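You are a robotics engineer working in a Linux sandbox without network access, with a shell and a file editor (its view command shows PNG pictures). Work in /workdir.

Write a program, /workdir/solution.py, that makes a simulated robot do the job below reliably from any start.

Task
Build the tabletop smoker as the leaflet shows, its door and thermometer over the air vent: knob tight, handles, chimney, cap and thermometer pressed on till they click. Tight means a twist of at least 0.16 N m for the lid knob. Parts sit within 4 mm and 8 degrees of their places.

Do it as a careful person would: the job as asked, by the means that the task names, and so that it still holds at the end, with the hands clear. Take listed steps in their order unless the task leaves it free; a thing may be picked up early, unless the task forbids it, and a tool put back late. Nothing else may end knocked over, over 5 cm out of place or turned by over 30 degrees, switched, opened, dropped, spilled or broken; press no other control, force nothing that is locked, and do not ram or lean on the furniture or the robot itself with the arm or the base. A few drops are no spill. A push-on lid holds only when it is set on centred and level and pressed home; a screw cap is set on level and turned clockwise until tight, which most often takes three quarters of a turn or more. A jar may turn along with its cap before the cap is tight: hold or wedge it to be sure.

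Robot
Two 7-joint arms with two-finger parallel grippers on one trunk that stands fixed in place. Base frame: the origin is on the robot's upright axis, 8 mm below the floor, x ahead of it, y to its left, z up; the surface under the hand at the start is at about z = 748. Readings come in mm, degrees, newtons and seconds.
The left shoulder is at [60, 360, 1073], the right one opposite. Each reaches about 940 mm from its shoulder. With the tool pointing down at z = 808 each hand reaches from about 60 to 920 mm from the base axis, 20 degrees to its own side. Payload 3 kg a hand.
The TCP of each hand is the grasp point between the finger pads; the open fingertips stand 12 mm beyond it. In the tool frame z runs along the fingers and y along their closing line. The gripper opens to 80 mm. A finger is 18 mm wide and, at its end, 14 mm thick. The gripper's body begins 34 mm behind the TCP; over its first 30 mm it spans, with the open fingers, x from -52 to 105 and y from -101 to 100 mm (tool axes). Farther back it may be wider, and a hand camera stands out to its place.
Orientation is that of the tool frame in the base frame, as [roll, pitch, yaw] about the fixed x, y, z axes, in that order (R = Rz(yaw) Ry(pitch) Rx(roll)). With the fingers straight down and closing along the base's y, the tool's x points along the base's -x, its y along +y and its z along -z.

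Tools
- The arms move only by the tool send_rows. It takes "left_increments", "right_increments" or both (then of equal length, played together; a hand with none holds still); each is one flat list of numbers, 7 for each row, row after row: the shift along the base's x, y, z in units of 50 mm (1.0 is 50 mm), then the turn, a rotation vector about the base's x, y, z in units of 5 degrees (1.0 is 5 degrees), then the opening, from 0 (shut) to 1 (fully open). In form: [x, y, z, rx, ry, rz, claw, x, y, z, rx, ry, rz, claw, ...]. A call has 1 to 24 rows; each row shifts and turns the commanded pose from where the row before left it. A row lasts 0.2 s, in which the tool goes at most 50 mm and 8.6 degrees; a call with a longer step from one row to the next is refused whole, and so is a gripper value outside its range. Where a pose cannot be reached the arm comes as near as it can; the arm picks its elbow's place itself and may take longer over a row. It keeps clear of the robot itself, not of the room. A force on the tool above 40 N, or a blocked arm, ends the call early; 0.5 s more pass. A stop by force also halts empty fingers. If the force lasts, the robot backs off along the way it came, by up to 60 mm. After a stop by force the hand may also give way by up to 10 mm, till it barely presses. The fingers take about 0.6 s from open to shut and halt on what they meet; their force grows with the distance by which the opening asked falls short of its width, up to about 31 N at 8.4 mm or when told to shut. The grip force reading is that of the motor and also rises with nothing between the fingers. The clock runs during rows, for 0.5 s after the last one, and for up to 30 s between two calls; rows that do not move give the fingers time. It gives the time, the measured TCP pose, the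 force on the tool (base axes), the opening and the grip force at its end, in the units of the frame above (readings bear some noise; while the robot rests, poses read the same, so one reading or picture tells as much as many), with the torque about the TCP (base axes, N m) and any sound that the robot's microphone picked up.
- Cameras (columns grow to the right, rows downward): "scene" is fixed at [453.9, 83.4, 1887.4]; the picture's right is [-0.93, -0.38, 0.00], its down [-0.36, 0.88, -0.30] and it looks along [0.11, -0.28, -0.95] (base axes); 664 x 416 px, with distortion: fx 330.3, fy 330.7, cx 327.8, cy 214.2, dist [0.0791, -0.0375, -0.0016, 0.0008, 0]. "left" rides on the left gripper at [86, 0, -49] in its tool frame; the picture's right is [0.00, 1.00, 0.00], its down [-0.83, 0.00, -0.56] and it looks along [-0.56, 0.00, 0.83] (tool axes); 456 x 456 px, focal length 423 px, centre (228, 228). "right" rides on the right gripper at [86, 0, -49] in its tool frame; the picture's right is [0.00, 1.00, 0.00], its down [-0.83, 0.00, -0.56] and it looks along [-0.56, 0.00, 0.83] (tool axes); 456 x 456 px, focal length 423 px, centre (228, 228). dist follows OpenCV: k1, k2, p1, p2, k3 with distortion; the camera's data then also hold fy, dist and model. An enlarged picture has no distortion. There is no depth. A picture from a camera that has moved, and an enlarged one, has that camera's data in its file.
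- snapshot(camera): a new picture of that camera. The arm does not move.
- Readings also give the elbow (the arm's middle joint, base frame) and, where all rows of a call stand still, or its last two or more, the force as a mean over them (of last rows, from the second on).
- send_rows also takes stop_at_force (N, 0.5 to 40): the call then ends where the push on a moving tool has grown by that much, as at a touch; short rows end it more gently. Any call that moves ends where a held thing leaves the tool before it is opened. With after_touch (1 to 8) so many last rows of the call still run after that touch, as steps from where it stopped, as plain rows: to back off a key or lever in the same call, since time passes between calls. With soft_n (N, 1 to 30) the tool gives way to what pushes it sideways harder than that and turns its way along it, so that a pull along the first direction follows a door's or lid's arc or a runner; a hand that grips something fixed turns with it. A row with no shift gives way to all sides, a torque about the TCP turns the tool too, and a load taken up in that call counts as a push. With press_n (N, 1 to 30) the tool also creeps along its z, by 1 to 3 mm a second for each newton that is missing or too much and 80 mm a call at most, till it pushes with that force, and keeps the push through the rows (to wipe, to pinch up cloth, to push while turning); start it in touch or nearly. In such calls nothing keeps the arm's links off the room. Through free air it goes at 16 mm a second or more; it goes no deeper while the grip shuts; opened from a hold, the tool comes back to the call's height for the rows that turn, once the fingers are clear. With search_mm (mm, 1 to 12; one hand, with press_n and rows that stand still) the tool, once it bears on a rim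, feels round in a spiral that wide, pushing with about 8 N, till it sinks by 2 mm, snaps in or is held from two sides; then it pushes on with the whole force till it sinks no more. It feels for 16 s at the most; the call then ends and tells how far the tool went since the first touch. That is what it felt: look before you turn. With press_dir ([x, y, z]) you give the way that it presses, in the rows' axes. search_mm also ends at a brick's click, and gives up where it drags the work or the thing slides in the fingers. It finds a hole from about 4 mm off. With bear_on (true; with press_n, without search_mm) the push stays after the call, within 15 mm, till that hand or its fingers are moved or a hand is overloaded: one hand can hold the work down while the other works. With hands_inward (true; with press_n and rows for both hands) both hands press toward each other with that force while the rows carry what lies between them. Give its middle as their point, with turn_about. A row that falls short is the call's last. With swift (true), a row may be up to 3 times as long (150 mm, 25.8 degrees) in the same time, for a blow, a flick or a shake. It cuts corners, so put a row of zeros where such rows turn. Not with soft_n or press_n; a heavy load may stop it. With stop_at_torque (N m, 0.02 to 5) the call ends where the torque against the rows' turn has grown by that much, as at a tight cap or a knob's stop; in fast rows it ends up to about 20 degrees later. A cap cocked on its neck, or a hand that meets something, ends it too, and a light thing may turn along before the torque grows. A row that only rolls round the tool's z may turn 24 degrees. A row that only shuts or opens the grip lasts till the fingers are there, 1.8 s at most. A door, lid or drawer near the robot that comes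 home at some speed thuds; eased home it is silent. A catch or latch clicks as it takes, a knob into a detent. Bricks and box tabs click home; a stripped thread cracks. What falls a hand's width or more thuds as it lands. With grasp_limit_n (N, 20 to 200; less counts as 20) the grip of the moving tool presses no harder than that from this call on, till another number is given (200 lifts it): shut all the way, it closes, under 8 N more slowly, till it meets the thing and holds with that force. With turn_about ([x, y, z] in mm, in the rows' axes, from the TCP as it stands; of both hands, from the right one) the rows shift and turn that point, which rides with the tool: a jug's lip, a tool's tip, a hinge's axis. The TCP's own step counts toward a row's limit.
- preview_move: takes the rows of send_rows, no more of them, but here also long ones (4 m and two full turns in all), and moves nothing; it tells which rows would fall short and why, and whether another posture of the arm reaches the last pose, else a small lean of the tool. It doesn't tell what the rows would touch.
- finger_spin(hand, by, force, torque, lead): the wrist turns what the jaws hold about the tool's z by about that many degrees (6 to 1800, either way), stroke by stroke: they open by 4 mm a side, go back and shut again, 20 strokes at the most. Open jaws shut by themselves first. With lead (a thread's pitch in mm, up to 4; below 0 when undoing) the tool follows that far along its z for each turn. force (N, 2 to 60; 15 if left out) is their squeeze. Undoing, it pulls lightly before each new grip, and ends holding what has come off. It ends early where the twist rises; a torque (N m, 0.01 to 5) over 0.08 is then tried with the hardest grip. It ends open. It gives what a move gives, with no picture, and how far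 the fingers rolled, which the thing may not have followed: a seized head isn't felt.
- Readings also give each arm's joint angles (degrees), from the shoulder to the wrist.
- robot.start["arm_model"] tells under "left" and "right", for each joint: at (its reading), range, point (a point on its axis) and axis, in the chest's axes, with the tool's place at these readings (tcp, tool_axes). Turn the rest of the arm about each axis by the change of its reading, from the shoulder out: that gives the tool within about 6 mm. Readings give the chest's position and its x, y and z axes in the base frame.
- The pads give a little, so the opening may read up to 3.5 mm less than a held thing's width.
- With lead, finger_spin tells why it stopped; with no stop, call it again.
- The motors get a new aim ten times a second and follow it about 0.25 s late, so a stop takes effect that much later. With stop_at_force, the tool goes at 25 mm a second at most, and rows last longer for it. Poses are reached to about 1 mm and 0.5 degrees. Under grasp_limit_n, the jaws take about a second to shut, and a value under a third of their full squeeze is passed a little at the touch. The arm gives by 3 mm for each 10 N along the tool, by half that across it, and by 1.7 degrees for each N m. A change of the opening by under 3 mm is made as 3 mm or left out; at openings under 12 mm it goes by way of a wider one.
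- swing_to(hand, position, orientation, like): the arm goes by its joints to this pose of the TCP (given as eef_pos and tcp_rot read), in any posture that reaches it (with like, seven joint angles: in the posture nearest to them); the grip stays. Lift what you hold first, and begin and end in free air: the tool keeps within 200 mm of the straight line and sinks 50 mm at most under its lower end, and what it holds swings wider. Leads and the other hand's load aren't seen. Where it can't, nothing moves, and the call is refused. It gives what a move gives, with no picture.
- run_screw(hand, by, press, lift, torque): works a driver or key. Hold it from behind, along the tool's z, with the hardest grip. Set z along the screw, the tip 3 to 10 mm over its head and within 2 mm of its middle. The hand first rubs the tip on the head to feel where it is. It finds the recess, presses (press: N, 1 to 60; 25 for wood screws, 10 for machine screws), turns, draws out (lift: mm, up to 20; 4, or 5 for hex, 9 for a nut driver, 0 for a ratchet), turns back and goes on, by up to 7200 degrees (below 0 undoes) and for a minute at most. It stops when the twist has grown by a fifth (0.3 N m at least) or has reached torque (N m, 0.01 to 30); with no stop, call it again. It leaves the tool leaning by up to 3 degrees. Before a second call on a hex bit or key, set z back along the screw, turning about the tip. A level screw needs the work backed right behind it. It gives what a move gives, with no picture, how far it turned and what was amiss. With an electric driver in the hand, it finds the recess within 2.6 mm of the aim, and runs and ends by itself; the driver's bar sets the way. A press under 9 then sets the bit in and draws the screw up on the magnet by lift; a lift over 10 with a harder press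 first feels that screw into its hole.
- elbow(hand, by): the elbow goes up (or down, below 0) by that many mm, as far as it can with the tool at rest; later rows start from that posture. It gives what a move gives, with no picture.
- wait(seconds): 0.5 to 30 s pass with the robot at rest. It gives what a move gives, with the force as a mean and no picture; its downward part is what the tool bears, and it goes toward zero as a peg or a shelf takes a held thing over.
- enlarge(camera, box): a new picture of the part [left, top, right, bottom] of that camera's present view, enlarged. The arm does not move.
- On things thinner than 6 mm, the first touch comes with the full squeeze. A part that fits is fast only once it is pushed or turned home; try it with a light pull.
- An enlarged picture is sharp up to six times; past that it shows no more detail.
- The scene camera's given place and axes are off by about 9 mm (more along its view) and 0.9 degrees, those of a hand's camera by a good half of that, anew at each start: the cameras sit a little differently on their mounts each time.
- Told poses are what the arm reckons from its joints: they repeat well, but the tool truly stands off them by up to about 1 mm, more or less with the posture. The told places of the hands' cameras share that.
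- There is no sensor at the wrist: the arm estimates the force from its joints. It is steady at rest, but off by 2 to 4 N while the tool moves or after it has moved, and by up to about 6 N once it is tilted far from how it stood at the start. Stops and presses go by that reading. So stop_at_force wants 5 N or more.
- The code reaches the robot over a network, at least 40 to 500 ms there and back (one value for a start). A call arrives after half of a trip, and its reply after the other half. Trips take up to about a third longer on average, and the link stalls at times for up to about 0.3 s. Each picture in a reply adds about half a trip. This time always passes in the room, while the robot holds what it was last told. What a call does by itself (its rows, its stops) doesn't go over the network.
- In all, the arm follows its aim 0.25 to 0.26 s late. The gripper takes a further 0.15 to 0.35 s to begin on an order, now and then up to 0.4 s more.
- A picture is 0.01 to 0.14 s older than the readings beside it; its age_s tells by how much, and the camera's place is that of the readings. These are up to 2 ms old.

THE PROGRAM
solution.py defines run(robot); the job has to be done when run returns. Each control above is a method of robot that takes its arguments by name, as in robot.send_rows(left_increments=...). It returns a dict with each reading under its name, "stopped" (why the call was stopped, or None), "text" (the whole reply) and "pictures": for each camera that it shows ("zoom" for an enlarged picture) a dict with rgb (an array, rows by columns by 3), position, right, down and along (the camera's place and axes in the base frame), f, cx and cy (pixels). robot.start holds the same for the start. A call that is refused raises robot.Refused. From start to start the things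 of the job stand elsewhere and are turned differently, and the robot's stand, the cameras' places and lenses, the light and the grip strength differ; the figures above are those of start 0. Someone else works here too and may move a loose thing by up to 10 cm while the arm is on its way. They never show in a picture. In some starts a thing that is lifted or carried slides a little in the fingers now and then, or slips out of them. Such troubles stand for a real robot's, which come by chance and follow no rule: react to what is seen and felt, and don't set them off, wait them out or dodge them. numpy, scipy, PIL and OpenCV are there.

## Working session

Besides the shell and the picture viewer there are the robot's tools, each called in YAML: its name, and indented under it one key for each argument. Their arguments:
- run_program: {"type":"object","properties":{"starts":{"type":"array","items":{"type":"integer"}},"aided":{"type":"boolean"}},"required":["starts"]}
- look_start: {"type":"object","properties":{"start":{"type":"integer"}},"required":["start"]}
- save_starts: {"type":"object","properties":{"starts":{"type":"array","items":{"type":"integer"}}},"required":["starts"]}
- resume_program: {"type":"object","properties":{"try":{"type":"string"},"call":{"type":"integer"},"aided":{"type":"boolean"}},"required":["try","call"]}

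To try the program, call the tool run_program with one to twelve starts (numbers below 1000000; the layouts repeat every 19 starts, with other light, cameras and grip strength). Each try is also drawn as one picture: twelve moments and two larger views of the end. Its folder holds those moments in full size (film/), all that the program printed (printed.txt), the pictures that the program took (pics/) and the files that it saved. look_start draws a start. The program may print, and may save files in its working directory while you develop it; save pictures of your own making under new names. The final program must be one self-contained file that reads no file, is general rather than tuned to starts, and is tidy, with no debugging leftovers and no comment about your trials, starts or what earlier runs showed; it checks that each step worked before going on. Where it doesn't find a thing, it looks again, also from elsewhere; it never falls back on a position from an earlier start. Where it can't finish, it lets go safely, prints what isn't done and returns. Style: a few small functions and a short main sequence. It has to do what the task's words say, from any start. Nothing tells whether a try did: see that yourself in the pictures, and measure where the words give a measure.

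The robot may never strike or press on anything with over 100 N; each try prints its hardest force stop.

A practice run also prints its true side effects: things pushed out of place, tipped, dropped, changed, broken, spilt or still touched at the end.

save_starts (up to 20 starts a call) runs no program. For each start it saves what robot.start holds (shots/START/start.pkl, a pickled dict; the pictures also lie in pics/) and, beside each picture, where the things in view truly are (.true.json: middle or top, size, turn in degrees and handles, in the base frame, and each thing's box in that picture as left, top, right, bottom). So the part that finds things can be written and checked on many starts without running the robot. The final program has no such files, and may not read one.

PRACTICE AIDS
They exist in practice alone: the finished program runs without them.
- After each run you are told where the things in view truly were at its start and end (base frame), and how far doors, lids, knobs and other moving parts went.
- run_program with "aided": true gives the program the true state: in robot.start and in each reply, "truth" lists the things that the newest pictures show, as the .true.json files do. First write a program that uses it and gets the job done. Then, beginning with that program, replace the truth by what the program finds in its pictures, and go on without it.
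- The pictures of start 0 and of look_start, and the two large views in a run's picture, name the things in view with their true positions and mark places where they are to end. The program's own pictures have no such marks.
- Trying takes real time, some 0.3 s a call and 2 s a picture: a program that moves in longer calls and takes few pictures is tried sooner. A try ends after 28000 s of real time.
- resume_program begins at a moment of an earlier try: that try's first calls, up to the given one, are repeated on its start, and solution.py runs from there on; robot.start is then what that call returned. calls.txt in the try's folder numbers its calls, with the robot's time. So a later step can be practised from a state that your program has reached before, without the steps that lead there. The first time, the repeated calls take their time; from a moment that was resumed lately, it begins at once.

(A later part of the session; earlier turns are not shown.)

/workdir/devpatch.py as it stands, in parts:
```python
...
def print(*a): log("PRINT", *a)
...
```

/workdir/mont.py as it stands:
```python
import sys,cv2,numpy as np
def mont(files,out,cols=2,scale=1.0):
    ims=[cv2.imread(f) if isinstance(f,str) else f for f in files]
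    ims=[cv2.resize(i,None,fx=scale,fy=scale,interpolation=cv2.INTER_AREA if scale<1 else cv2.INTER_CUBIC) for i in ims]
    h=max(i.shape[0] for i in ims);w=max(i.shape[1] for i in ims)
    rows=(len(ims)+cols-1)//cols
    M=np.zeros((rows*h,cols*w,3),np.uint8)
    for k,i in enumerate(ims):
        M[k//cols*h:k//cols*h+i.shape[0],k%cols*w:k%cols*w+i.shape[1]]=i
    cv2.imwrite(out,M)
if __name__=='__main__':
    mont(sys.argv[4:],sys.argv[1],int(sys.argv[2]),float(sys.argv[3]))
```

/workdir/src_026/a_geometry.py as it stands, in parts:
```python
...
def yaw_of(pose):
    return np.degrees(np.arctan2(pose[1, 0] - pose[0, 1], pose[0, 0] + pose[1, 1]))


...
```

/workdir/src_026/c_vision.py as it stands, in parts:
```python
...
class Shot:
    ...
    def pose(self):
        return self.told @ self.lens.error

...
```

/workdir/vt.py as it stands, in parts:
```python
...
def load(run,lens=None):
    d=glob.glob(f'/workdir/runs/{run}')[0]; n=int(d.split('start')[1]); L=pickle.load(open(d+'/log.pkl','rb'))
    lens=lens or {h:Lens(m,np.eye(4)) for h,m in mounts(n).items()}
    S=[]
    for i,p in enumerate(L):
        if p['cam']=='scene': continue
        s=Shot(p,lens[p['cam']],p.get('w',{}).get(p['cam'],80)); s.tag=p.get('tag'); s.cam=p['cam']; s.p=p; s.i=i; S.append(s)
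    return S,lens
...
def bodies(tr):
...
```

```bash
cd /workdir && cat src/c_vision.py
```

```text
# ---------------------------------------------------------------- seeing

def camera_pose(picture):
    pose = frame(*picture["position"])
    pose[:3, :3] = Rotation.from_matrix(np.transpose([picture[k] for k in ("right", "down", "along")])).as_matrix()
    return pose


class Shot:
    """A hand camera's picture, kept as its edges."""

    def __init__(self, picture, lens, opening):
        self.lens, self.focal = lens, picture["f"]
        self.centre = np.array([picture["cx"], picture["cy"]]) - 0.5
        self.told = camera_pose(picture)
        self.fingers = Body(finger_shape(round(opening, 1)), self.told @ inv(lens.mount))
        self.blockers = [self.fingers]
        self.rgb = np.ascontiguousarray(picture["rgb"], np.uint8)
        self.size = np.array(self.rgb.shape[1::-1])
        smooth = cv2.GaussianBlur(np.float32(self.rgb), (0, 0), 0.8)
        light = np.sqrt(cv2.GaussianBlur(smooth, (0, 0), 6) + 10)
        dx, dy = cv2.Scharr(smooth, -1, 1, 0) / light, cv2.Scharr(smooth, -1, 0, 1) / light
        self.tensor = np.dstack([(dx * dx).sum(2), (dx * dy).sum(2), (dy * dy).sum(2)])
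        self.tensor /= np.median(self.tensor[..., 0] + self.tensor[..., 2]) + 1e-6
        self.maps = {}

    @property
    def pose(self):
        return self.told @ self.lens.error

    def project(self, points):
        local = apply(inv(self.pose), points)
        return local[..., :2] / np.maximum(local[..., 2:], 1) * self.focal + self.centre

    def shows(self, pixels, margin=3):
        return ((pixels > margin) & (pixels < self.size - 1 - margin)).all(-1)

    def pixel_size(self, body):
        return norm(body.middle - self.pose[:3, 3]) / self.focal

    def closeness(self, body):
        """By how much a near body's edges may stray by more pixels than a far one's."""
        return np.clip(0.6 / self.pixel_size(body), 1, 2)

    def outline(self, body, others=()):
        """The body's edge points in view, and their normals in the picture."""
        eye, pixel = self.pose[:3, 3], self.pixel_size(body)
        if not self.shows(self.project(body.middle), -1.5 * body.shape.radius / pixel):
            return np.zeros((0, 3)), np.zeros((0, 2))
        edges = body.edges(max(3 * pixel, body.shape.radius / 50), eye)
        edges = edges[self.shows(self.project(edges[:, :3]))]
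        for blocker in {body, *self.blockers, *others}:
            edges = edges[~blocker.hides(edges[:, :3], eye)]
        pixels = self.project(edges[:, :3])
        along = self.project(edges[:, :3] + 0.1 * edges[:, 3:]) - pixels
        normals = along[:, ::-1] * [1, -1] / (norm(along, axis=1, keepdims=True) + 1e-9)
        apart = np.unique(np.round(pixels / 1.5) @ [1, 4096], return_index=True)[1]
        return edges[apart, :3], normals[apart]

    def nearest_edges(self, points, normals, reach):
        """Where the picture has an edge across each normal, within so many pixels, and how clear it is."""
        steps = np.arange(-reach - 1, reach + 1.1, 0.5)
        pixels = self.project(points)
        probes = np.float32(pixels[:, None] + steps[:, None] * normals[:, None])
        slope, clear = edge_strength(cv2.remap(self.tensor, probes, None, cv2.INTER_CUBIC), normals[:, None])
        before, here, after = slope[:, :-2], slope[:, 1:-1], slope[:, 2:]
        clear = clear[:, 1:-1] * ((here >= before) & (here > after))
        offset = steps[1:-1] + 0.25 * (after - before) / np.maximum(2 * here - before - after, 1e-6)
        best = np.arange(len(points)), (clear * np.exp(-(steps[1:-1] / reach) ** 2)).argmax(1)
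        return pixels + offset[best].clip(-reach - 1, reach + 1)[:, None] * normals, clear[best]

    def edge_maps(self, blur):
        """For 12 directions: by how many per cent better than its surroundings a pixel fits an edge near by."""
        if blur not in self.maps:
            disc = cv2.getStructuringElement(cv2.MORPH_ELLIPSE, (2 * blur + 1,) * 2)
            maps = []
            for angle in np.arange(12) * np.pi / 12:
                near = cv2.dilate(edge_strength(self.tensor, np.float32([np.cos(angle), np.sin(angle)]))[1], disc)
                maps.append(cv2.GaussianBlur(near, (0, 0), 0.3 + blur / 2) - cv2.blur(near, (41, 41)))
            self.maps[blur] = np.pad(np.int8(np.multiply(maps, 100)), ((0, 0), (1, 1), (1, 1)))
        return self.maps[blur]


def edge_strength(tensor, normal):
    """The slope across an edge with this normal, and from 0 to 1 how clearly there is one."""
    x, y = normal[..., 0], normal[..., 1]
    across = tensor[..., 0] * x * x + 2 * tensor[..., 1] * x * y + tensor[..., 2] * y * y
    along = tensor[..., 0] + tensor[..., 2] - across
    clear = (across - 4 * along).clip(0)
    return np.sqrt(across.clip(0)), clear / (clear + 6)


@dataclass
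class Lens:
    """A camera's told place on its tool, and how it truly sits off that."""
    mount: np.ndarray
    error: np.ndarray


def motions(amounts):
    """Frames from rows of x, y, z, roll, pitch and yaw."""
    frames = np.tile(np.eye(4), (len(amounts), 1, 1))
    frames[:, :3, :3] = Rotation.from_euler("xyz", amounts[:, 3:], degrees=True).as_matrix()
    frames[:, :3, 3] = amounts[:, :3]
    return frames


@functools.cache
def grid(step, *spans):
    """Shifts that fill a box about zero."""
    axes = [step * np.arange(-(span // step), span // step + 1) for span in (*spans, 0, 0, 0, 0)[:6]]
    return motions(np.stack(np.meshgrid(*axes), -1).reshape(-1, 6))


def scores(body, shots, moves, others, blur, count):
    """How well so many of the body's edge points fit the shots after each of some small moves."""
    total, seen = np.zeros(len(moves)), count / 3
    for shot in shots:
        points, normals = shot.outline(body, others)
        some = np.random.default_rng(0).permutation(len(points))[:count]
        if len(some):
            direction = np.round(np.arctan2(normals[some, 1], normals[some, 0]) * 12 / np.pi).astype(int) % 12
            to_camera = np.float32(np.tensordot(inv(shot.pose)[:3], moves, (1, 1)))
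            x, y, z = to_camera @ np.float32([*points[some].T, np.ones(len(some))])
            column, row = (np.int32(v * shot.focal / z + middle + 1.5).clip(0, size + 1)
                           for v, middle, size in zip((x, y), np.float32(shot.centre), shot.size))
            total += shot.edge_maps(round(blur * shot.closeness(body)))[direction, row, column].sum(1) / 100
            seen += len(some)
    return total / seen


def scan(body, shots, moves, others=(), blur=1, count=150):
    """The best score after one of the moves, and the body there."""
    marks = scores(body, shots, moves, others, blur, count)
    return marks.max(), Body(body.shape, moves[marks.argmax()] @ body.pose)


def ranked(scored):
    return sorted(scored, key=lambda entry: -entry[0])


def score(body, shots, others=(), count=300):
    return scan(body, shots, np.eye(4)[None], others, count=count)[0]


def turned_to_fit(body, shots, others, span=180):
    """The round body, turned about its axis to where the most of its marks fit."""
    marks = body.shape.drawing(True)
    angle = max(range(-span, span + 1, 2), key=lambda yaw: score(
        Body(marks, body.pose @ frame(yaw=yaw)), shots, others, count=30000) - min(abs(yaw), 10) / 30000)
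    return Body(body.shape, body.pose @ frame(yaw=angle))


def brownness(body, shots, others):
    """The share of the picture in and around the body that is about as brown as the table."""
    brown = [False]
    for shot, scale in itertools.product(shots, (0.7, 1.7)):
        pixels = shot.project(body.middle + scale * (shot.outline(body, others)[0] - body.middle))
        column, row = np.int32(pixels[shot.shows(pixels)]).T
        red, _, blue = shot.rgb[row, column].T + 5.0
        brown.extend(red > 1.35 * blue)
    return np.mean(brown)


def match(body, shots, slack, others, centre=None):
    """Tries poses within a few times the slack, ever closer around the best. Gives a score and the fitted body."""
    centre = frame(*body.middle) if centre is None else centre
    best, random = np.zeros((1, 6)), np.random.default_rng(0)
    for spread, blur in ((3, 3), (1.5, 2), (1, 2), (0.6, 1), (0.3, 1)):
        trials = random.choice(best, 3000) + random.normal(size=(3000, 6)) * random.uniform(0, spread, (3000, 1))
        marks = scores(body, shots, about(centre, motions(trials * slack)), others, blur, 150)
        best = trials[np.argsort(STRAY * norm(trials, axis=1) - marks)[:60]]
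    near, far = (Body(body.shape, about(centre, frame(*amounts * slack)) @ body.pose) for amounts in (0 * best[0], best[0]))
    for found in (near, far):
        fit(found, shots, slack, others, centre)
    return ranked([(score(near, shots, others), near), (score(far, shots, others) - STRAY * norm(best[0]), far)])[0]


def shortlist(scored, count):
    """The best bodies, no more than a quarter of them at one place."""
    kept = []
    for _, body in ranked(scored):
        if len(kept) < count and sum(norm(body.middle - other.middle) < 25 for other in kept) < count / 4:
            kept.append(body)
    return kept


def search(shape, poses, shots, slack, others):
    """Looks for the shape within 100 mm of each pose. Gives scores and bodies."""
    cells, rough = grid(68, 68, 68)[:, None] @ grid(4, 32, 32), []
    for pose in poses:
        marks = scores(Body(shape, pose), shots, np.concatenate(cells), (), blur=3, count=90).reshape(len(cells), -1)
        rough += [(own.max(), Body(shape, cell[own.argmax()] @ pose)) for cell, own in zip(cells, marks)]
    finer = (scan(body, shots, grid(2, 14, 14), others, blur=2, count=90) for body in shortlist(rough, 80))
    return [match(body, shots, slack, others) for body in shortlist(finer, 12)]


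# By how much the x, y, z, roll, pitch and yaw of a thing are expected to be off.
STANDING = [3, 3, 0.3, 0.1, 0.1, 8]
PUSHED = [3, 3, 0.3, 0.1, 0.1, 1]
LEANING = [3, 3, 1, 3, 3, 8]
COCKED = [1, 1, 0.3, 1, 1, 1]
FALLEN = [3, 3, 3, 6, 6, 6]
HELD = [2, 0.5, 2, 1, 3, 1]
SHIFTED = [1, 1, 1, 0.01, 0.01, 0.01]
STRAY = 0.006  # what a pose that is off by so much has to gain in score


def adjust(sightings, place, slack):
    """Finds the numbers for place() that lay each (shot, body, others) on the picture's edges.

    slack tells how far each number is expected to lie from zero.
    """
    def misses(trial):
        place(trial * slack)
        return np.concatenate([((shot.project(apply(body.pose, points)) - found) * normals).sum(1)
                               for shot, body, points, normals, found in matches])

    amounts, unit = np.zeros(len(slack)), np.eye(len(slack))
    for reach in (4, 3, 2, 1.5):
        matches, weights = [], []
        for shot, body, others in sightings:
            points, normals = shot.outline(body, others)
            if len(points):
                pixels = reach * shot.closeness(body)
                found, clear = shot.nearest_edges(points, normals, pixels)
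                matches.append((shot, body, apply(inv(body.pose), points), normals * 2 / pixels, found))
                weights.extend(clear * min(1, np.sqrt(200 / len(points))))
        if not matches:
            break
        miss, step = misses(amounts), 0 * amounts
        slopes = np.transpose([(misses(amounts + 1e-6 * way) - miss) / 1e-6 for way in unit])
        for _ in range(8):
            trusted = slopes.T * (weights / (1 + (miss + slopes @ step) ** 2)) ** 2
            step = -np.linalg.solve(trusted @ slopes + unit, trusted @ miss + amounts)
        amounts += step
        place(amounts * slack)
    return amounts * slack


def fit(body, shots, slack, others, centre=None):
    """Moves the body onto its edges, by shifts and turns in the centre's frame (by default upright at its foot)."""
    pose, centre = body.pose, frame(*body.pose[:3, 3]) if centre is None else centre

    def place(amounts):
        body.pose = about(centre, frame(*amounts)) @ pose

    adjust([(shot, body, others) for shot in shots], place, slack)


def crossing(first, second, pixels):
    """Where the rays through paired pixels of two shots meet, and by how much they miss."""
    a, b = (np.c_[(p - shot.centre) / shot.focal, np.ones(len(p))] @ shot.pose[:3, :3].T
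            for shot, p in zip((first, second), pixels))
    base, across = second.pose[:3, 3] - first.pose[:3, 3], np.cross(a, b)
    depth = (np.cross(base, b) * across).sum(1) / (across ** 2).sum(1)
    return first.pose[:3, 3] + depth[:, None] * a, across @ base / norm(across, axis=1)


def common_spots(shots, table):
    """Pairs of shots with the pixels of spots on or over the table that both show."""
    sift = cv2.SIFT_create(1500, contrastThreshold=0.01, enable_precise_upscale=True)
    spots, pairs = {}, []
    for shot in shots:
        grey = np.uint8(16 * np.sqrt(np.float32(cv2.cvtColor(shot.rgb, cv2.COLOR_RGB2GRAY))))
        keys, looks = sift.detectAndCompute(grey, None)
        if len(keys) > 1:
            spots[shot] = np.array([key.pt for key in keys]), np.sqrt(looks / looks.sum(1, keepdims=True))
    for a, b in itertools.combinations(spots, 2):
        twins = np.array([(best.queryIdx, best.trainIdx)
                          for best, second in cv2.BFMatcher().knnMatch(spots[a][1], spots[b][1], k=2)
                          if best.distance < 0.75 * second.distance], int).reshape(-1, 2)
        pixels = np.array([spots[a][0][twins[:, 0]], spots[b][0][twins[:, 1]]])
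        points, miss = crossing(a, b, pixels)
        good = (abs(miss) < 35) & (abs(points[:, 2] - table - 40) < 100)
        if good.sum() >= 6:
            pairs.append((a, b, pixels[:, good]))
    return pairs


def centre_on_fingers(shots):
    """Shifts the lens of these shots to the place from which the fingers look as they do."""
    shifts = []
    for shot in shots:
        seen = ranked(scan(shot.fingers, [shot], some, blur=2) for some in np.array_split(grid(0.8, 18, 18, 18), 30))[0][1]
        shifts.append((shot.fingers.middle - seen.middle) @ shot.pose[:3, :3])
    shots[0].lens.error = frame(*np.median(shifts, axis=0))


def align_lenses(shots, lenses, table):
    """Corrects the lenses till the shots agree with each other. Gives the table's height."""
    for lens in lenses:
        centre_on_fingers([shot for shot in shots if shot.lens is lens])
    pairs, rough = common_spots(shots, table), [lens.error for lens in lenses]

    def misses(amounts):
        for lens, error, own in zip(lenses, rough, amounts.reshape(-1, 6)):
            lens.error = error @ frame(*own * LENS_SLACK)
        return np.concatenate([amounts] + [miss * min(1, np.sqrt(30 / len(miss)))
                                               for miss in (crossing(*pair)[1] for pair in pairs)])

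    amounts = np.zeros(6 * len(lenses))
    for scale in (8, 2, 0.7):
        amounts = least_squares(misses, amounts, loss="cauchy", f_scale=scale).x
    misses(amounts)
    points, miss = (np.concatenate(part) for part in zip(*(crossing(*pair) for pair in pairs)))
    heights = points[(abs(miss) < 1.5) & (abs(points[:, 2] - table) < 35), 2]
    return heights[np.exp(-((heights - heights[:, None]) / 2) ** 2).sum(1).argmax()]


LENS_SLACK = np.array([0.7, 0.7, 0.7, 0.6, 0.6, 0.6])


def fit_lenses(shots, lenses, bodies, table):
    """Fits the lenses, the table's height and the bodies' places together. Gives the height."""
    errors, poses = [lens.error for lens in lenses], [body.pose for body in bodies]

    def place(amounts):
        for lens, error, own in zip(lenses, errors, amounts[1:13].reshape(-1, 6)):
            lens.error = error @ frame(*own)
        for body, pose, (x, y, yaw) in zip(bodies, poses, amounts[13:].reshape(-1, 3)):
            body.pose = pose @ frame(x, y, amounts[0], yaw=yaw)

    sightings = [(shot, body, bodies) for shot in shots for body in (shot.fingers, *bodies)]
    return table + adjust(sightings, place, [5] + [2, 2, 2, 0.3, 0.3, 0.3] * 2 + [3, 3, 3] * len(bodies))[0]
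```

```bash
cd /workdir; echo ------; cat t4.py; echo -----; cat ed.py; echo ----; cat mk.py; echo ---; cat rep.sh; cat seg.sh
```

```text
on after lost part)
------
from vt import *
import json
from multiprocessing import Pool
class R: pass
def one(n):
    r=R(); r.start=pickle.load(open(f'shots/{n}/start.pkl','rb')); b=Bench(r)
    W=bodies([t for c in('scene','left','right') for t in json.load(open(f'shots/{n}/pics/000_{c}.true.json'))['things']])
    W['left handle']=W.pop('handle'); W['right handle']=W.pop('handle2'); b.things=W; b.lost=set(); b.table=W['bowl'].pose[2,3]; out=f'{n}: '; t=time.time()
    for p in PARTS:
        seat=W[p.host].pose@p.seat
        if p.name in W and (len(sys.argv)<2 or p.name.split()[-1] in sys.argv):
            try:
                g=choose_grasp(b,p)
                a,c=W[p.name].pose@g.hold,W[p.host].pose@g.goal@g.hold; o=b.others(p.name)
                k=risk(g.arm,a,g.grip.opening,g.grip.width,W[p.name],o),risk(g.arm,c,g.grip.release,g.grip.width,Body(p.shape,seat),o)
                out+=f"{p.name[:4]}:{g.arm.name[0]}{-np.degrees(np.arcsin(a[2,0])):.0f}"+(f"({k[0]:.0f},{k[1]:.0f})" if max(k)>4 else '')+('*' if g.grip.cost else '')+' '
            except Trouble: out+=f'{p.name}:NONE '
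        W[p.name]=Body(p.shape,seat)
    return out+f'{time.time()-t:.0f}s'
with Pool(2) as p:
    for o in p.imap(one,range(19)): print(o,flush=True)
-----
def sub(f,a,b):
    import glob
    f=glob.glob(f'/workdir/src/{f}*')[0] if len(f)==1 else f
    s=open(f).read(); assert s.count(a)==1,(f,a,s.count(a)); open(f,'w').write(s.replace(a,b))
def redef(f,head,new):
    """replace the def/class starting with head (incl. indentation) by new text"""
    import glob,re
    f=glob.glob(f'/workdir/src/{f}*')[0] if len(f)==1 else f
    L=open(f).read().split('\n'); I=[i for i,l in enumerate(L) if l.lstrip().startswith(head)]; assert len(I)==1,(head,I)
    i=I[0]; ind=len(L[i])-len(L[i].lstrip()); j=i+1
    while j<len(L) and (not L[j].strip() or len(L[j])-len(L[j].lstrip())>ind): j+=1
    k=j
    while not L[j-1].strip(): j-=1
    open(f,'w').write('\n'.join(L[:i]+(new.strip('\n').split('\n')+L[j:] if new else L[k:])))
----
"""mk.py [final] [last=PART] [from=RUN:PART]  -> solution.py"""
import glob,sys,pickle,numpy as np
A=dict((a.split('=')+[1])[:2] for a in sys.argv[1:])
s=''.join(open(f).read() for f in sorted(glob.glob('/workdir/src/*.py')))
if 'final' not in A:
    st=None
    if 'from' in A:
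        r,p=A['from'].split(':'); st=pickle.load(open(f'runs/{r}/dev.pkl','rb'))['states'][p]; print('resume at call',st['call'])
        st=dict(st,part=p,table=float(st['table']),things={k:(n,P.tolist()) for k,(n,P) in st['things'].items()},lens=[(m.tolist(),e.tolist()) for m,e in st['lens']])
    s+=f"\nSTATE={st!r}\nLAST={A.get('last')!r}\n"+open('devpatch.py').read()+(open(A['extra']).read() if 'extra' in A else '')
compile(s,'solution.py','exec'); open('/workdir/solution.py','w').write(s); print(len(s.split('\n')),'lines')
---
#!/bin/bash
# rep.sh RUN : brief report
for d in runs/$1*; do echo "## ${d#runs/} $(grep -o 'END.*' $d/out.txt) probes: $(awk '/== /{if(n>1)printf "%s=%d ",p,n; p=$3$4; sub("real","",p); n=0} /feel insert/{n++} END{if(n>1)printf "%s=%d",p,n}' $d/out.txt)"
grep -E "PRINT|CRASH|Error|EVENT" $d/out.txt | grep -v -E "heard: snap$|torque grew|twist" | sed 's/stops so far.*//; s/Not done.*//' | grep -v -E "EVENT [^ ]* (stopped in row [0-9]+ *)?$" | cut -c1-${2:-200} | head -${3:-12}; done
#!/bin/bash
# seg.sh RUN_start PART [regex] [maxbytes]
awk -v p="== $2" '/ == /{on=index($0,p)>0} on' runs/$1/out.txt | grep -E "${3:-.}" | grep -v EVENT | sed "s/{'stop_at_force': 6}//; s/Tz [-0-9.]* //; s/  */ /g; s/-0\. /0 /g; s/\. / /g; s/\[ /[/g" | cut -c1-170 | head -c ${4:-4000}
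```

```bash
cd /workdir && export OMP_NUM_THREADS=1 OPENBLAS_NUM_THREADS=1 && cat vt.py | head -c 3000; nproc; free -g; ls shots | tr '\n' ' '; cat > stands.py <<'E'
from vt import *
import json,os
for n in sorted(map(int,os.listdir('shots')),key=lambda n:(n%19,n)):
    W=bodies([t for c in('scene','left','right') for t in json.load(open(f'shots/{n}/pics/000_{c}.true.json'))['things']])
    print(n%19,n,' '.join(f"{k[:4]}({W[k].pose[0,3]:.0f},{W[k].pose[1,3]:.0f})" for k in ('bowl','pan','barrel','grate','lid','basket','knob','handle','door') if k in W),f"yaw {yaw_of(W['bowl'].pose):.0f}")
E
python3 stands.py | head -c 9000
```

```text
import glob,pickle,sys,time
exec(''.join(open(f).read() for f in sorted(glob.glob('/workdir/src/*.py'))))
from mont import mont
np.set_printoptions(precision=2,suppress=True,linewidth=170)
def T(p,R): M=np.eye(4); M[:3,:3]=R; M[:3,3]=p; return M
def told(p): return T(p['position'],Rotation.from_matrix(np.transpose([p['right'],p['down'],p['along']])).as_matrix())
def mounts(n):
    st=pickle.load(open(f'/workdir/shots/{n%19}/start.pkl','rb'))
    return {h:inv(frame(*st[h+'_eef_pos'],*st[h+'_tcp_rot']))@told(st['pictures'][h]) for h in ('left','right')}
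def load(run,lens=None):
    d=glob.glob(f'/workdir/runs/{run}')[0]; n=int(d.split('start')[1]); L=pickle.load(open(d+'/log.pkl','rb'))
    lens=lens or {h:Lens(m,np.eye(4)) for h,m in mounts(n).items()}
    S=[]
    for i,p in enumerate(L):
        if p['cam']=='scene': continue
        s=Shot(p,lens[p['cam']],p.get('w',{}).get(p['cam'],80)); s.tag=p.get('tag'); s.cam=p['cam']; s.p=p; s.i=i; S.append(s)
    return S,lens
def lens0():
    C=pickle.load(open('/workdir/cal0.pkl','rb')); return {h:Lens(m,frame(*C[h][:6])) for h,m in mounts(0).items()}
LEAFLET = Shape(Box(1, 210, (0, 297), at=frame(pitch=30)))
NAMES=dict(bowl=(BOWL,3.2),basket=(BASKET,0),chunk=(CHUNK,0),barrel=(BARREL,-5.5),door=(DOOR,0),pan=(PAN,0),grate=(GRATE,0),lid=(LID,0),handle=(HANDLE,0),knob=(KNOB,0),chimney=(CHIMNEY,0),cap=(CAP,0),thermometer=(THERMOMETER,0),stand=(STAND,0),rest=(REST,0),leaflet=(LEAFLET,96))
FULL='fire bowl,charcoal basket,hickory chunk,smoker barrel,fire door,water pan,cooking grate,smoker lid,side handle,lid knob,chimney,chimney cap,lid thermometer,parts stand,handle rest,leaflet'.split(',')
def bodies(tr):
    W={}
    for x in tr:
        n=x['name'].split()[-1]
        if x['name'] in FULL:
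            sh,dx=NAMES[n]; b=Body(sh,frame(*x['centre'][:2],x['foot_top_z'][0],yaw=x['yaw']+90)@frame(-dx))
            if n in W and n in('handle','leaflet') and norm(W[n].middle-b.middle)>5: n+='2'
            W[n]=b
    return W
def truth(run): return bodies(pickle.load(open(glob.glob(f'/workdir/runs/{run}')[0]+'/truth.pkl','rb')))
RUNS=[f'015_start{n}' for n in(1,2,3,4)]+[f'016_start{n}' for n in(8,9,11,13,14,15,17,19)]
def draw(s,bs,others=(),size=456,crop=True,label='',flip=True):
    px=[s.project(s.outline(b,[o for o in list(others)+list(bs)])[0]) for b in bs]
    px=np.vstack(px) if px else np.zeros((0,2))
    c,r=((px.max(0)+px.min(0))/2,np.ptp(px,axis=0).max()/2*1.12+6) if crop and len(px) else (s.size/2,s.size[0]/2)
    k=size/2/r*(-1 if flip else 1); M=np.array([[k,0,size/2-k*c[0]],[0,k,size/2-k*c[1]]])
    im=cv2.warpAffine(s.rgb[...,::-1].copy(),M,(size,size),flags=cv2.INTER_CUBIC); im=(255*(im/255.)**.7).astype(np.uint8)
    for q in px@M[:,:2].T+M[:,2]: cv2.circle(im,tuple(np.int32(q*16)),10,(0,255,0),-1,cv2.LINE_AA,4)
    cv2.putText(im,str(label),(3,14),0,.5,(0,255,255)); return im
def show(ims,cols=4): mont(ims,'/workdir/pics/a.png',cols)
def dev(run):
    """shots (each with the lens of its time;1
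               total        used        free      shared  buff/cache   available
Mem:               3           0           3           0           0           3
Swap:              0           0           0
0 1 10 1000 1001 1002 1003 1004 1005 1006 1007 1008 1009 1010 1011 1012 1013 1014 1015 1016 1017 1018 11 12 13 14 15 16 17 18 2 3 32 4 5 6 7 8 9 0 0 bowl(647,-296) pan(337,-559) barr(904,-170) grat(705,111) lid(553,-492) bask(643,-78) hand(552,-691) door(372,-399) yaw -29
0 1007 bowl(667,248) pan(633,-157) barr(760,518) grat(420,577) lid(739,43) bask(510,400) knob(814,-247) hand(879,-99) door(545,-20) yaw 16
1 1 bowl(722,55) pan(648,-340) barr(694,310) grat(534,417) lid(783,-162) bask(524,192) knob(831,-423) hand(896,-315) door(574,-198) yaw 11
1 1008 bowl(722,56) pan(648,-339) barr(694,310) grat(533,417) lid(783,-162) bask(524,192) knob(832,-423) hand(896,-315) door(574,-198) yaw 11
2 2 bowl(736,33) pan(661,-397) barr(684,261) grat(497,354) lid(792,-196) bask(519,130) knob(949,-452) hand(898,-354) door(577,-250) yaw 28
2 1009 bowl(736,33) pan(661,-397) barr(684,261) grat(497,354) lid(792,-196) bask(519,130) knob(949,-452) hand(898,-354) door(577,-250) yaw 28
3 3 bowl(732,58) pan(735,-442) barr(733,335) grat(467,372) lid(808,-158) bask(540,161) knob(680,-319) hand(904,-326) door(636,-242) yaw 20
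3 1010 bowl(733,57) pan(735,-443) barr(733,335) grat(467,372) lid(808,-158) bask(540,161) knob(680,-320) hand(904,-327) door(636,-243) yaw 20
4 4 bowl(750,31) pan(764,-495) barr(729,287) grat(545,388) lid(806,-187) bask(554,167) hand(870,-324) door(597,-219) yaw 9
4 1011 bowl(750,31) pan(764,-495) barr(729,286) grat(545,388) lid(806,-188) bask(554,167) hand(870,-324) door(597,-219) yaw 9
5 5 bowl(722,118) pan(715,-393) barr(661,362) grat(469,446) lid(783,-102) bask(499,232) knob(767,-229) hand(912,-258) door(597,-183) yaw 23
5 1012 bowl(722,118) pan(714,-393) barr(661,361) grat(469,446) lid(783,-102) bask(499,231) knob(767,-230) hand(912,-258) door(597,-183) yaw 23
6 6 bowl(723,-36) pan(743,-522) barr(828,220) grat(512,315) lid(798,-253) bask(578,114) knob(729,-346) hand(925,-408) door(642,-291) yaw 28
6 1013 bowl(723,-36) pan(743,-522) barr(828,220) grat(512,315) lid(798,-253) bask(578,114) knob(729,-346) hand(925,-408) door(642,-291) yaw 28
7 7 bowl(744,-76) pan(778,-607) barr(851,212) grat(529,274) lid(812,-300) bask(551,7) knob(675,-409) hand(910,-408) door(598,-331) yaw 11
7 1014 bowl(744,-76) pan(778,-607) barr(851,212) grat(529,274) lid(812,-300) bask(551,7) knob(675,-409) hand(910,-408) door(598,-331) yaw 11
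8 8 bowl(701,-256) pan(360,-656) barr(928,-145) grat(723,152) lid(600,-465) bask(624,-52) knob(435,-503) hand(617,-668) door(409,-390) yaw -21
8 1015 bowl(681,245) pan(723,-280) barr(764,483) grat(409,548) lid(758,25) bask(483,334) knob(669,-118) hand(914,-107) door(569,-57) yaw 24
9 9 bowl(696,136) pan(736,-378) barr(812,380) grat(443,461) lid(782,-73) bask(501,248) knob(816,-292) hand(876,-208) door(651,-146) yaw 17
9 1016 bowl(696,136) pan(736,-378) barr(812,380) grat(443,461) lid(782,-73) bask(501,248) knob(816,-292) hand(876,-208) door(651,-146) yaw 17
10 10 bowl(737,59) pan(681,-417) barr(851,305) grat(543,410) lid(794,-159) bask(598,215) knob(737,-262) hand(916,-298) door(595,-224) yaw 10
10 1017 bowl(737,59) pan(681,-417) barr(851,305) grat(543,410) lid(794,-159) bask(598,215) knob(737,-262) hand(916,-298) door(595,-224) yaw 10
11 11 bowl(697,-160) pan(384,-529) barr(893,28) grat(727,251) lid(613,-375) bask(673,61) knob(326,-391) hand(621,-558) door(420,-295) yaw -25
11 1018 bowl(614,-368) pan(302,-737) barr(811,-179) grat(645,43) lid(531,-583) bask(590,-147) knob(243,-599) hand(539,-766) door(337,-503) yaw -25
12 12 bowl(726,29) pan(693,-387) barr(668,279) grat(472,352) lid(813,-179) bask(513,140) knob(830,-456) hand(899,-338) door(610,-241) yaw 18
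12 1000 bowl(726,29) pan(693,-387) barr(668,279) grat(472,352) lid(813,-179) bask(513,140) knob(830,-456) hand(899,-338) door(610,-241) yaw 18
13 13 bowl(679,-268) pan(359,-692) barr(870,-110) grat(668,134) lid(578,-492) bask(634,-89) knob(570,-755) hand(548,-634) door(379,-416) yaw 0
13 32 bowl(670,291) pan(744,-236) barr(694,538) grat(378,567) lid(756,61) bask(511,385) knob(937,-131) hand(836,-61) door(562,-26) yaw 45
13 1001 bowl(670,291) pan(744,-235) barr(694,538) grat(378,567) lid(756,61) bask(511,385) knob(938,-130) hand(836,-60) door(562,-26) yaw 45
14 14 bowl(679,-285) pan(381,-555) barr(904,-136) grat(732,122) lid(589,-493) bask(688,-65) knob(466,-701) hand(580,-693) door(406,-392) yaw -28
14 1002 bowl(679,-285) pan(381,-555) barr(904,-136) grat(732,122) lid(589,-493) bask(688,-65) knob(466,-701) hand(580,-693) door(406,-392) yaw -28
15 15 bowl(786,-61) pan(491,-366) barr(904,166) grat(821,336) lid(716,-276) bask(704,129) knob(534,-506) hand(718,-438) door(516,-207) yaw -23
15 1003 bowl(786,-61) pan(491,-366) barr(904,166) grat(821,336) lid(716,-276) bask(704,129) hand(718,-438) door(516,-207) yaw -23
16 16 bowl(735,47) pan(643,-409) barr(845,239) grat(535,406) lid(789,-172) bask(569,216) knob(900,-300) hand(829,-350) door(579,-201) yaw 9
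16 1004 bowl(735,47) pan(643,-409) barr(845,239) grat(535,406) lid(789,-172) bask(569,216) knob(900,-300) hand(829,-350) door(579,-201) yaw 9
17 17 bowl(763,56) pan(667,-487) barr(683,278) grat(493,366) lid(749,-195) bask(519,151) knob(840,-461) hand(918,-347) door(613,-208) yaw 19
17 1005 bowl(763,56) pan(667,-487) barr(683,278) grat(493,366) lid(749,-195) bask(519,151) knob(840,-461) hand(918,-347) door(613,-208) yaw 19
18 18 bowl(738,9) pan(706,-467) barr(787,307) grat(504,348) lid(803,-218) bask(556,118) knob(859,-314) hand(923,-372) door(606,-253) yaw 14
18 1006 bowl(738,9) pan(706,-467) barr(787,307) grat(504,348) lid(803,-218) bask(556,118) knob(859,-314) hand(923,-372) door(606,-253) yaw 14
```

save_starts:
  starts: [2014,2033,2052,2022,2041,2060,2025,2044,2063,2027,2046,2065,2028,2047,2066,2029,2048,2067,2020,2021]

```text
shots/2014: start.pkl, pics/000_scene.true.json, pics/000_right.true.json, pics/000_left.true.json
shots/2033: start.pkl, pics/000_scene.true.json, pics/000_right.true.json, pics/000_left.true.json
shots/2052: start.pkl, pics/000_scene.true.json, pics/000_right.true.json, pics/000_left.true.json
shots/2022: start.pkl, pics/000_scene.true.json, pics/000_right.true.json, pics/000_left.true.json
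shots/2041: start.pkl, pics/000_scene.true.json, pics/000_right.true.json, pics/000_left.true.json
shots/2060: start.pkl, pics/000_scene.true.json, pics/000_right.true.json, pics/000_left.true.json
shots/2025: start.pkl, pics/000_scene.true.json, pics/000_right.true.json, pics/000_left.true.json
shots/2044: start.pkl, pics/000_scene.true.json, pics/000_right.true.json, pics/000_left.true.json
shots/2063: start.pkl, pics/000_scene.true.json, pics/000_right.true.json, pics/000_left.true.json
shots/2027: start.pkl, pics/000_scene.true.json, pics/000_right.true.json, pics/000_left.true.json
shots/2046: start.pkl, pics/000_scene.true.json, pics/000_right.true.json, pics/000_left.true.json
shots/2065: start.pkl, pics/000_scene.true.json, pics/000_right.true.json, pics/000_left.true.json
shots/2028: start.pkl, pics/000_scene.true.json, pics/000_right.true.json, pics/000_left.true.json
shots/2047: start.pkl, pics/000_scene.true.json, pics/000_right.true.json, pics/000_left.true.json
shots/2066: start.pkl, pics/000_scene.true.json, pics/000_right.true.json, pics/000_left.true.json
shots/2029: start.pkl, pics/000_scene.true.json, pics/000_right.true.json, pics/000_left.true.json
shots/2048: start.pkl, pics/000_scene.true.json, pics/000_right.true.json, pics/000_left.true.json
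shots/2067: start.pkl, pics/000_scene.true.json, pics/000_right.true.json, pics/000_left.true.json
shots/2020: start.pkl, pics/000_scene.true.json, pics/000_right.true.json, pics/000_left.true.json
shots/2021: start.pkl, pics/000_scene.true.json, pics/000_right.true.json, pics/000_left.true.json
```

```bash
cd /workdir && export OMP_NUM_THREADS=1 OPENBLAS_NUM_THREADS=1 && python3 stands.py | awk '{print $1,$2,$3,$4,$(NF-1),$NF}' | grep -E "^(0|6|7|8|11|13|14|15) " | head -c 4000; ls runs | tr '\n' ' ' | head -c 2500
```

```text
0 0 bowl(647,-296) pan(337,-559) yaw -29
0 1007 bowl(667,248) pan(633,-157) yaw 16
0 2014 bowl(647,-296) pan(337,-559) yaw -29
0 2033 bowl(667,248) pan(633,-157) yaw 16
0 2052 bowl(667,248) pan(633,-157) yaw 16
6 6 bowl(723,-36) pan(743,-522) yaw 28
6 1013 bowl(723,-36) pan(743,-522) yaw 28
6 2020 bowl(723,-36) pan(743,-522) yaw 28
7 7 bowl(744,-76) pan(778,-607) yaw 11
7 1014 bowl(744,-76) pan(778,-607) yaw 11
7 2021 bowl(744,-76) pan(778,-607) yaw 11
8 8 bowl(701,-256) pan(360,-656) yaw -21
8 1015 bowl(681,245) pan(723,-280) yaw 24
8 2022 bowl(681,245) pan(723,-280) yaw 24
8 2041 bowl(701,-256) pan(360,-656) yaw -21
8 2060 bowl(681,245) pan(723,-280) yaw 24
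11 11 bowl(697,-160) pan(384,-529) yaw -25
11 1018 bowl(614,-368) pan(302,-737) yaw -25
11 2025 bowl(697,-160) pan(384,-529) yaw -25
11 2044 bowl(697,-160) pan(384,-529) yaw -25
11 2063 bowl(697,-160) pan(384,-529) yaw -25
13 13 bowl(679,-268) pan(359,-692) yaw 0
13 32 bowl(670,291) pan(744,-236) yaw 45
13 1001 bowl(670,291) pan(744,-235) yaw 45
13 2027 bowl(670,291) pan(744,-236) yaw 45
13 2046 bowl(679,-268) pan(359,-692) yaw 0
13 2065 bowl(679,-268) pan(359,-692) yaw 0
14 14 bowl(679,-285) pan(381,-555) yaw -28
14 1002 bowl(679,-285) pan(381,-555) yaw -28
14 2028 bowl(679,-285) pan(381,-555) yaw -28
14 2047 bowl(679,-285) pan(381,-555) yaw -28
14 2066 bowl(679,-285) pan(381,-555) yaw -28
15 15 bowl(786,-61) pan(491,-366) yaw -23
15 1003 bowl(786,-61) pan(491,-366) yaw -23
15 2029 bowl(786,-61) pan(491,-366) yaw -23
15 2048 bowl(786,-61) pan(491,-366) yaw -23
15 2067 bowl(786,-61) pan(491,-366) yaw -23
002_start0 003_start0 004_start0 005_start0 006_start0 007_start0 008_start0 009_start0 010_start0 011_start0 012_start0 013_start0 014_start0 015_start1 015_start2 015_start3 015_start4 016_start11 016_start13 016_start14 016_start15 016_start17 016_start19 016_start8 016_start9 017_start0 017_start3 018_start0 018_start1 018_start2 018_start3 018_start4 018_start8 019_start4 020_start11 020_start13 020_start14 020_start4 020_start6 020_start7 020_start8 021_start4 022_start0 022_start8 023_start1 023_start10 023_start12 023_start16 023_start18 023_start3 023_start5 023_start7 024_start1 024_start12 024_start14 024_start2 024_start4 024_start6 024_start7 024_start9 025_start22 025_start23 025_start24 025_start29 025_start30 025_start34 025_start35 025_start36 026_start21 026_start25 026_start26 026_start28 026_start31 026_start32 026_start37 026_start42 
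```

```bash
cd /workdir && export OMP_NUM_THREADS=1 OPENBLAS_NUM_THREADS=1 && sed -i 's/for o in p.imap(one,range(19))/for o in p.imap(one,eval(os.environ.get("N","range(19)")))/; s/^import json$/import json,os/' t4.py && N="[1007,1015,1018,32]" python3 t4.py
```

```text
1007: bask:l0 chun:l0 barr:l0 door:r12 left:r42(11,18)* righ:r18(0,7)* pan:l0* grat:l0 lid:l-12 knob:r30 chim:l0 cap:l0 ther:l0 45s
1015: bask:l0 chun:l0 barr:l0 door:r12 left:r36(0,11)* righ:r24(0,7)* pan:NONE grat:l0 lid:l0 knob:l0 chim:l0 cap:l0 ther:l6 46s
1018: bask:r0 chun:r0 barr:r0 door:r12 left:r-18(0,6)* righ:r-18(0,6)* pan:r0* grat:r0 lid:r0 knob:r-18 chim:r-6 cap:r-12 ther:r0 44s
32: bask:l0 chun:l0 barr:l0 door:r12 left:r24(10,7)* righ:r24(10,7)* pan:NONE grat:l0 lid:l0 knob:NONE chim:l0 cap:l0 ther:l0 38s
```

View /workdir/shots/32/pics/000_scene.png

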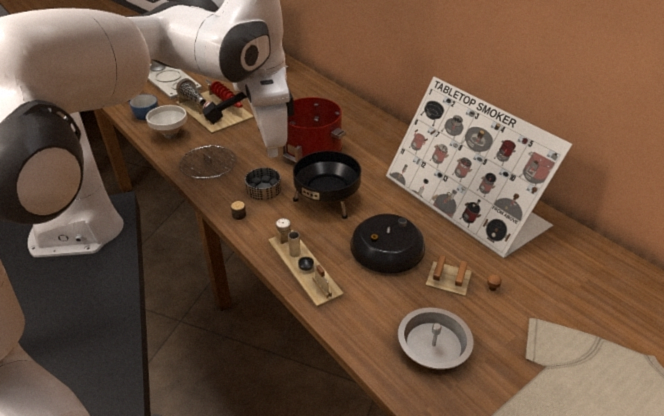

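```bash
cd /workdir && export OMP_NUM_THREADS=1 OPENBLAS_NUM_THREADS=1 && cat mv.py; cat devpatch.py | head -c 7000; cat fk.py | head -c 3000
```

```text
"""mv.py RUN: things whose true place changed between shots before their turn or while not held"""
import sys,glob,pickle,numpy as np
for d in sum((sorted(glob.glob(f'runs/{r}*')) for r in sys.argv[1:]),[]):
    try: D=pickle.load(open(d+'/dev.pkl','rb'))
    except OSError: continue
    last={}
    for i,p in enumerate(D['shots']):
        for x in p['truth'] or []:
            n=x['name']; c=np.array(x['centre'])
            if n in('side handle','leaflet'): continue
            if n in last and np.linalg.norm(c-last[n][0])>8 and abs(c[2]-last[n][0][2])<14 and c[2]<p['table']+75: print(d[5:],n,last[n][1],'->',i,p['tag'],c-last[n][0],'yaw',x.get('yaw',0)-last[n][2],'tilt',x.get('tilt'))
            last[n]=c,f"{i} {p['tag']}",x.get('yaw',0)


# ======== development logging
import resource, sys, time, pickle, traceback, builtins
np.set_printoptions(precision=1, suppress=True, linewidth=200)
G = dict(bench=None, clock=0, shots=[], fits=[], calls=0, t0=time.time(), truth=None)
def log(*a): open("out.txt", "a").write(f"{G['clock']:.0f}|{G['calls']} " + " ".join(map(str, a)) + "\n")
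def print(*a): log("PRINT", *a)
def six(P): return np.r_[P[:3, 3], turn_of(P)].round(1)
def who(): return [f.name for f in traceback.extract_stack()[:-2] if f.name not in ("wrapped", "<genexpr>", "<lambda>")]
def sname(shape): return next((k for k, v in globals().items() if v is shape and k.isupper()), "?")
class Spy:
    def __init__(s, r): s.r = r; s.start = r.start; s.Refused = r.Refused
    def __getattr__(s, n):
        def call(**k):
            assert G["clock"] < 3300, "practice time cap"
            r = getattr(s.r, n)(**k); G["calls"] += 1; G["clock"] = r.get("clock", G["clock"])
            if n in ("snapshot", "enlarge"): G["truth"] = r.get("truth")
            h = "left" if "left_increments" in k or k.get("hand") == "left" else "right"
            extra = [x[:260] for x in r["text"].split("\n") if x and not x.startswith(("left_", "right_", "chest", "clock")) and "joints allow" not in x] if n != "snapshot" else []
            extra = [x[:17] if "changed by as much" in x else x for x in extra]
            extra = [x.replace("; the commanded pose is now the measured one", "") for x in extra if "stops so far" not in x]
            if any("heard" in x or len(x) > 17 and "stopped" in x for x in extra): log("EVENT", "/".join(who()[-4:-1]), *extra)
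            opts = {a: b for a, b in k.items() if "increments" not in a and a != "press_dir"}
            if n == "send_rows" and (opts or extra or not any(k[h + "_increments"][:6])) or n == "swing_to":
                log("   .", "/".join(who()[-4:-1]), h[0], opts if n == "send_rows" else n, np.array(r[h + "_eef_pos"]), "F", np.array(r[h + "_ft_force"]), "Tz", r[h + "_ft_torque"][2], "w", r[h + "_width"], *extra)
            return r
        return call
_shot = Shot.__init__
def shot_init(s, picture, lens, opening):
    _shot(s, picture, lens, opening); b = G["bench"]; s.i = len(G["shots"]); G["recent"] = G.get("recent", [])[-2:] + [s]
    G["shots"].append(dict(picture, cam=next(a.name for a in b.arms if a.lens is lens), opening=opening, mount=lens.mount, error=lens.error, truth=G["truth"], call=G["calls"], table=b.table,
                           tag=G.get("part", "") + ":" + "/".join(who()[-4:-1]), things={k: (sname(v.shape), v.pose) for k, v in b.things.items() if k not in b.lost}, tool=b.arm.pose, q=b.arm.joints))
Shot.__init__ = shot_init
def note_fit(body, shots, others, tag, before, slack=None, about=None):
    G["fits"].append(dict(shape=sname(body.shape), before=before, pose=body.pose, shots=[s.i for s in shots], others=[(sname(v.shape), v.pose) for v in others], who=tag, part=G.get("part"), slack=slack, about=about))
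    for s in shots: G["shots"][s.i].update(told=s.told, holder=(s.blockers[1].pose, G["bench"].arm.width) if len(s.blockers) > 1 else None)
    log(f"  fit#{len(G['fits']) - 1}", tag, sname(body.shape), [s.i for s in shots], "by", np.r_[(body.pose - before)[:3, 3], turn_of(body.pose @ inv(before))], "at", np.r_[body.pose[:3, 3], yaw_of(body.pose)], "score", [round(float(score(body, [s], others)), 2) for s in shots])
_locate = Bench.locate
def locate(b, name, shots, slack=STANDING):
    before = b.things[name].pose
    try: _locate(b, name, shots, slack)
    finally: note_fit(b.things[name], shots, b.others(name), "locate", before, slack)
Bench.locate = locate
_line_up = line_up
def line_up(b, p, g, v):
    host, hold = b.things[p.host].pose, g.hold; _line_up(b, p, g, v); own, across, anchor = G["recent"]
    note_fit(b.things[p.host], [v, own, anchor], b.others(p.host), "host", host, STANDING)
    note_fit(b.things[p.name], [own, across], b.others(p.name), "held", g.arm.pose @ inv(hold), HELD, g.arm.pose @ frame(z=3))
    log("  ANCHOR", (across.told - anchor.told)[:3, 3], "angle", round(wrap(heading(b.partner(g.arm).pose) - heading(g.arm.pose))))
def traced(name, after=None, owner=None):
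    f = getattr(owner, name) if owner else globals()[name]
    def wrapped(*a, **k):
        if name == "install": G["part"] = a[1].name; log("==", a[1].name, f"real {time.time() - G['t0']:.0f} cpu {time.process_time():.0f}"); dump()
        r = f(*a, **k)
        if after: log(" ", name, after(r, *a))
        return r
    setattr(owner, name, wrapped) if owner else globals().__setitem__(name, wrapped)
def dump():
    b = G["bench"]
    G.setdefault("states", {})[G.get("part")] = dict(call=G["calls"], table=b.table, things={k: (sname(v.shape), v.pose) for k, v in b.things.items()}, lens=[(a.lens.mount, a.lens.error) for a in b.arms], arm=b.arms.index(b.arm), lost=set(b.lost), carriers=dict(b.carriers), clicks=b.clicks)
traced("install")
traced("choose_grasp", lambda g, b, p: f"{g.arm.name} grip {p.grips.index(g.grip) if g.grip in p.grips else -1} tilt {-np.degrees(np.arcsin(g.hold[2, 0])):.0f} lean {lean(b.things[p.name].pose @ g.hold):.0f}/{lean(b.things[p.host].pose @ g.goal @ g.hold):.0f} direct {g.direct} j3 {g.arm.joints[2]}")
traced("feel", lambda r, a, g, *k: f"{who()[-1]} off {(a.pose - g)[:3, 3]}")
traced("line_up", lambda r, b, p, g, v: f"HOLD {p.name} {six(G['hold'] @ inv(g.hold))}")
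traced("take", lambda r, b, p, g: G.__setitem__("hold", g.hold) or f"w {g.arm.width}")
traced("turn_knob", lambda r, *a: (round(r[0]), r[1]))
traced("review", lambda r, b, n: f"FOUND {n} {b.things[n].middle} tilt {180 - lean(b.things[n].pose):.0f}", Bench)
traced("insert", lambda r, b, p, g, v: f"IN {p.name} {six(inv(b.seat(p)) @ g.arm.pose @ inv(g.goal @ g.hold) @ p.seat)}")
traced("is_seated", lambda r, b, p: f"{r} {six(inv(b.seat(p)) @ b.things[p.name].pose)}", Bench)
traced("survey", lambda r, b: f"table {b.table:.1f} lens {[six(a.lens.error) for a in b.arms]} missing {b.lost} rss {resource.getrusage(resource.RUSAGE_SELF).ru_maxrss >> 10}", Bench)
_init = Bench.__init__
def bench_init(s, robot):
    G["bench"] = s; _init(s, robot)
    if STATE:
        s.table, s.arm = STATE["table"], s.arms[STATE["arm"]]; s.things = {k: Body(globals()[n], np.array(p)) for k, (n, p) in STATE["things"].items()}
        for a, (m, e) in zip(s.arms, STATE["lens"]): a.lens = Lens(np.array(m), np.array(e))
        s.survey = lambda: None; s.lost, s.carriers, s.arms[0].sounds = STATE["lost"], STATE["carriers"], STATE["clicks"] * "snap"
        del PARTS[:[p.name for p in PARTS].index(STATE["part"])]
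    if LAST: del PARTS[[p.name for p in PARTS].index(LAST) + 1:]
Bench.__init__ = bench_init
_run = run
def run(robot):
    try: _run(Spy(robot))
    except Exception: log("CRASH", traceback.format_exc())
    finally:
        log(f"END real {time.time() - G['t0']:.0f} cpu {time.process_time():.0f} rss {resource.getrusage(resource.RUSAGE_SELF).ru_maxrss >> 10}")
        pickle.dump({k: G.get(k) for k in ("from rv import *
class Sim(Fake):
    def __init__(s,n): super().__init__(n); s.st=dict(s.start,stopped=None); s.n=0
    def send_rows(s,**k):
        h='left' if 'left_increments' in k else 'right'; P=frame(*s.st[h+'_eef_pos'],*s.st[h+'_tcp_rot'])
        for r in np.reshape(k[h+'_increments'],(-1,7))[:2 if s.n>21 and 'stop_at_torque' in k else 99]:
            assert norm(r[:3])<=1 and norm(r[3:6])*5<=8.6 and 0<=r[6]<=1,r
            P[:3,3]+=r[:3]*50; P[:3,:3]=Rotation.from_rotvec(r[3:6]*5,degrees=True).as_matrix()@P[:3,:3]
        s.n+='stop_at_torque' in k
        s.st.update({h+'_eef_pos':P[:3,3],h+'_tcp_rot':Rotation.from_matrix(P[:3,:3]).as_euler('xyz',degrees=True),h+'_width':max(30,r[6]*80),'stopped':'torque' if s.n>22 and 'stop_at_torque' in k else None})
        if 0: print(len(k[h+'_increments'])//7,P[:3,3],round(heading(P)),r[6]*80)
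        return s.st
import rv; rv.Fake=Sim
S,D=dev('024_start9'); b,p=bench_at('024_start9',D,113); b.face=lambda n:S[114]
tighten(b); print(b.arm.robot.n)
b.put("lid", turned_to_fit(b.things["lid"], [S[114]], b.others("lid")).pose); b.locate('lid',[S[114]]); print(yaw_of(b.things['lid'].pose))
```

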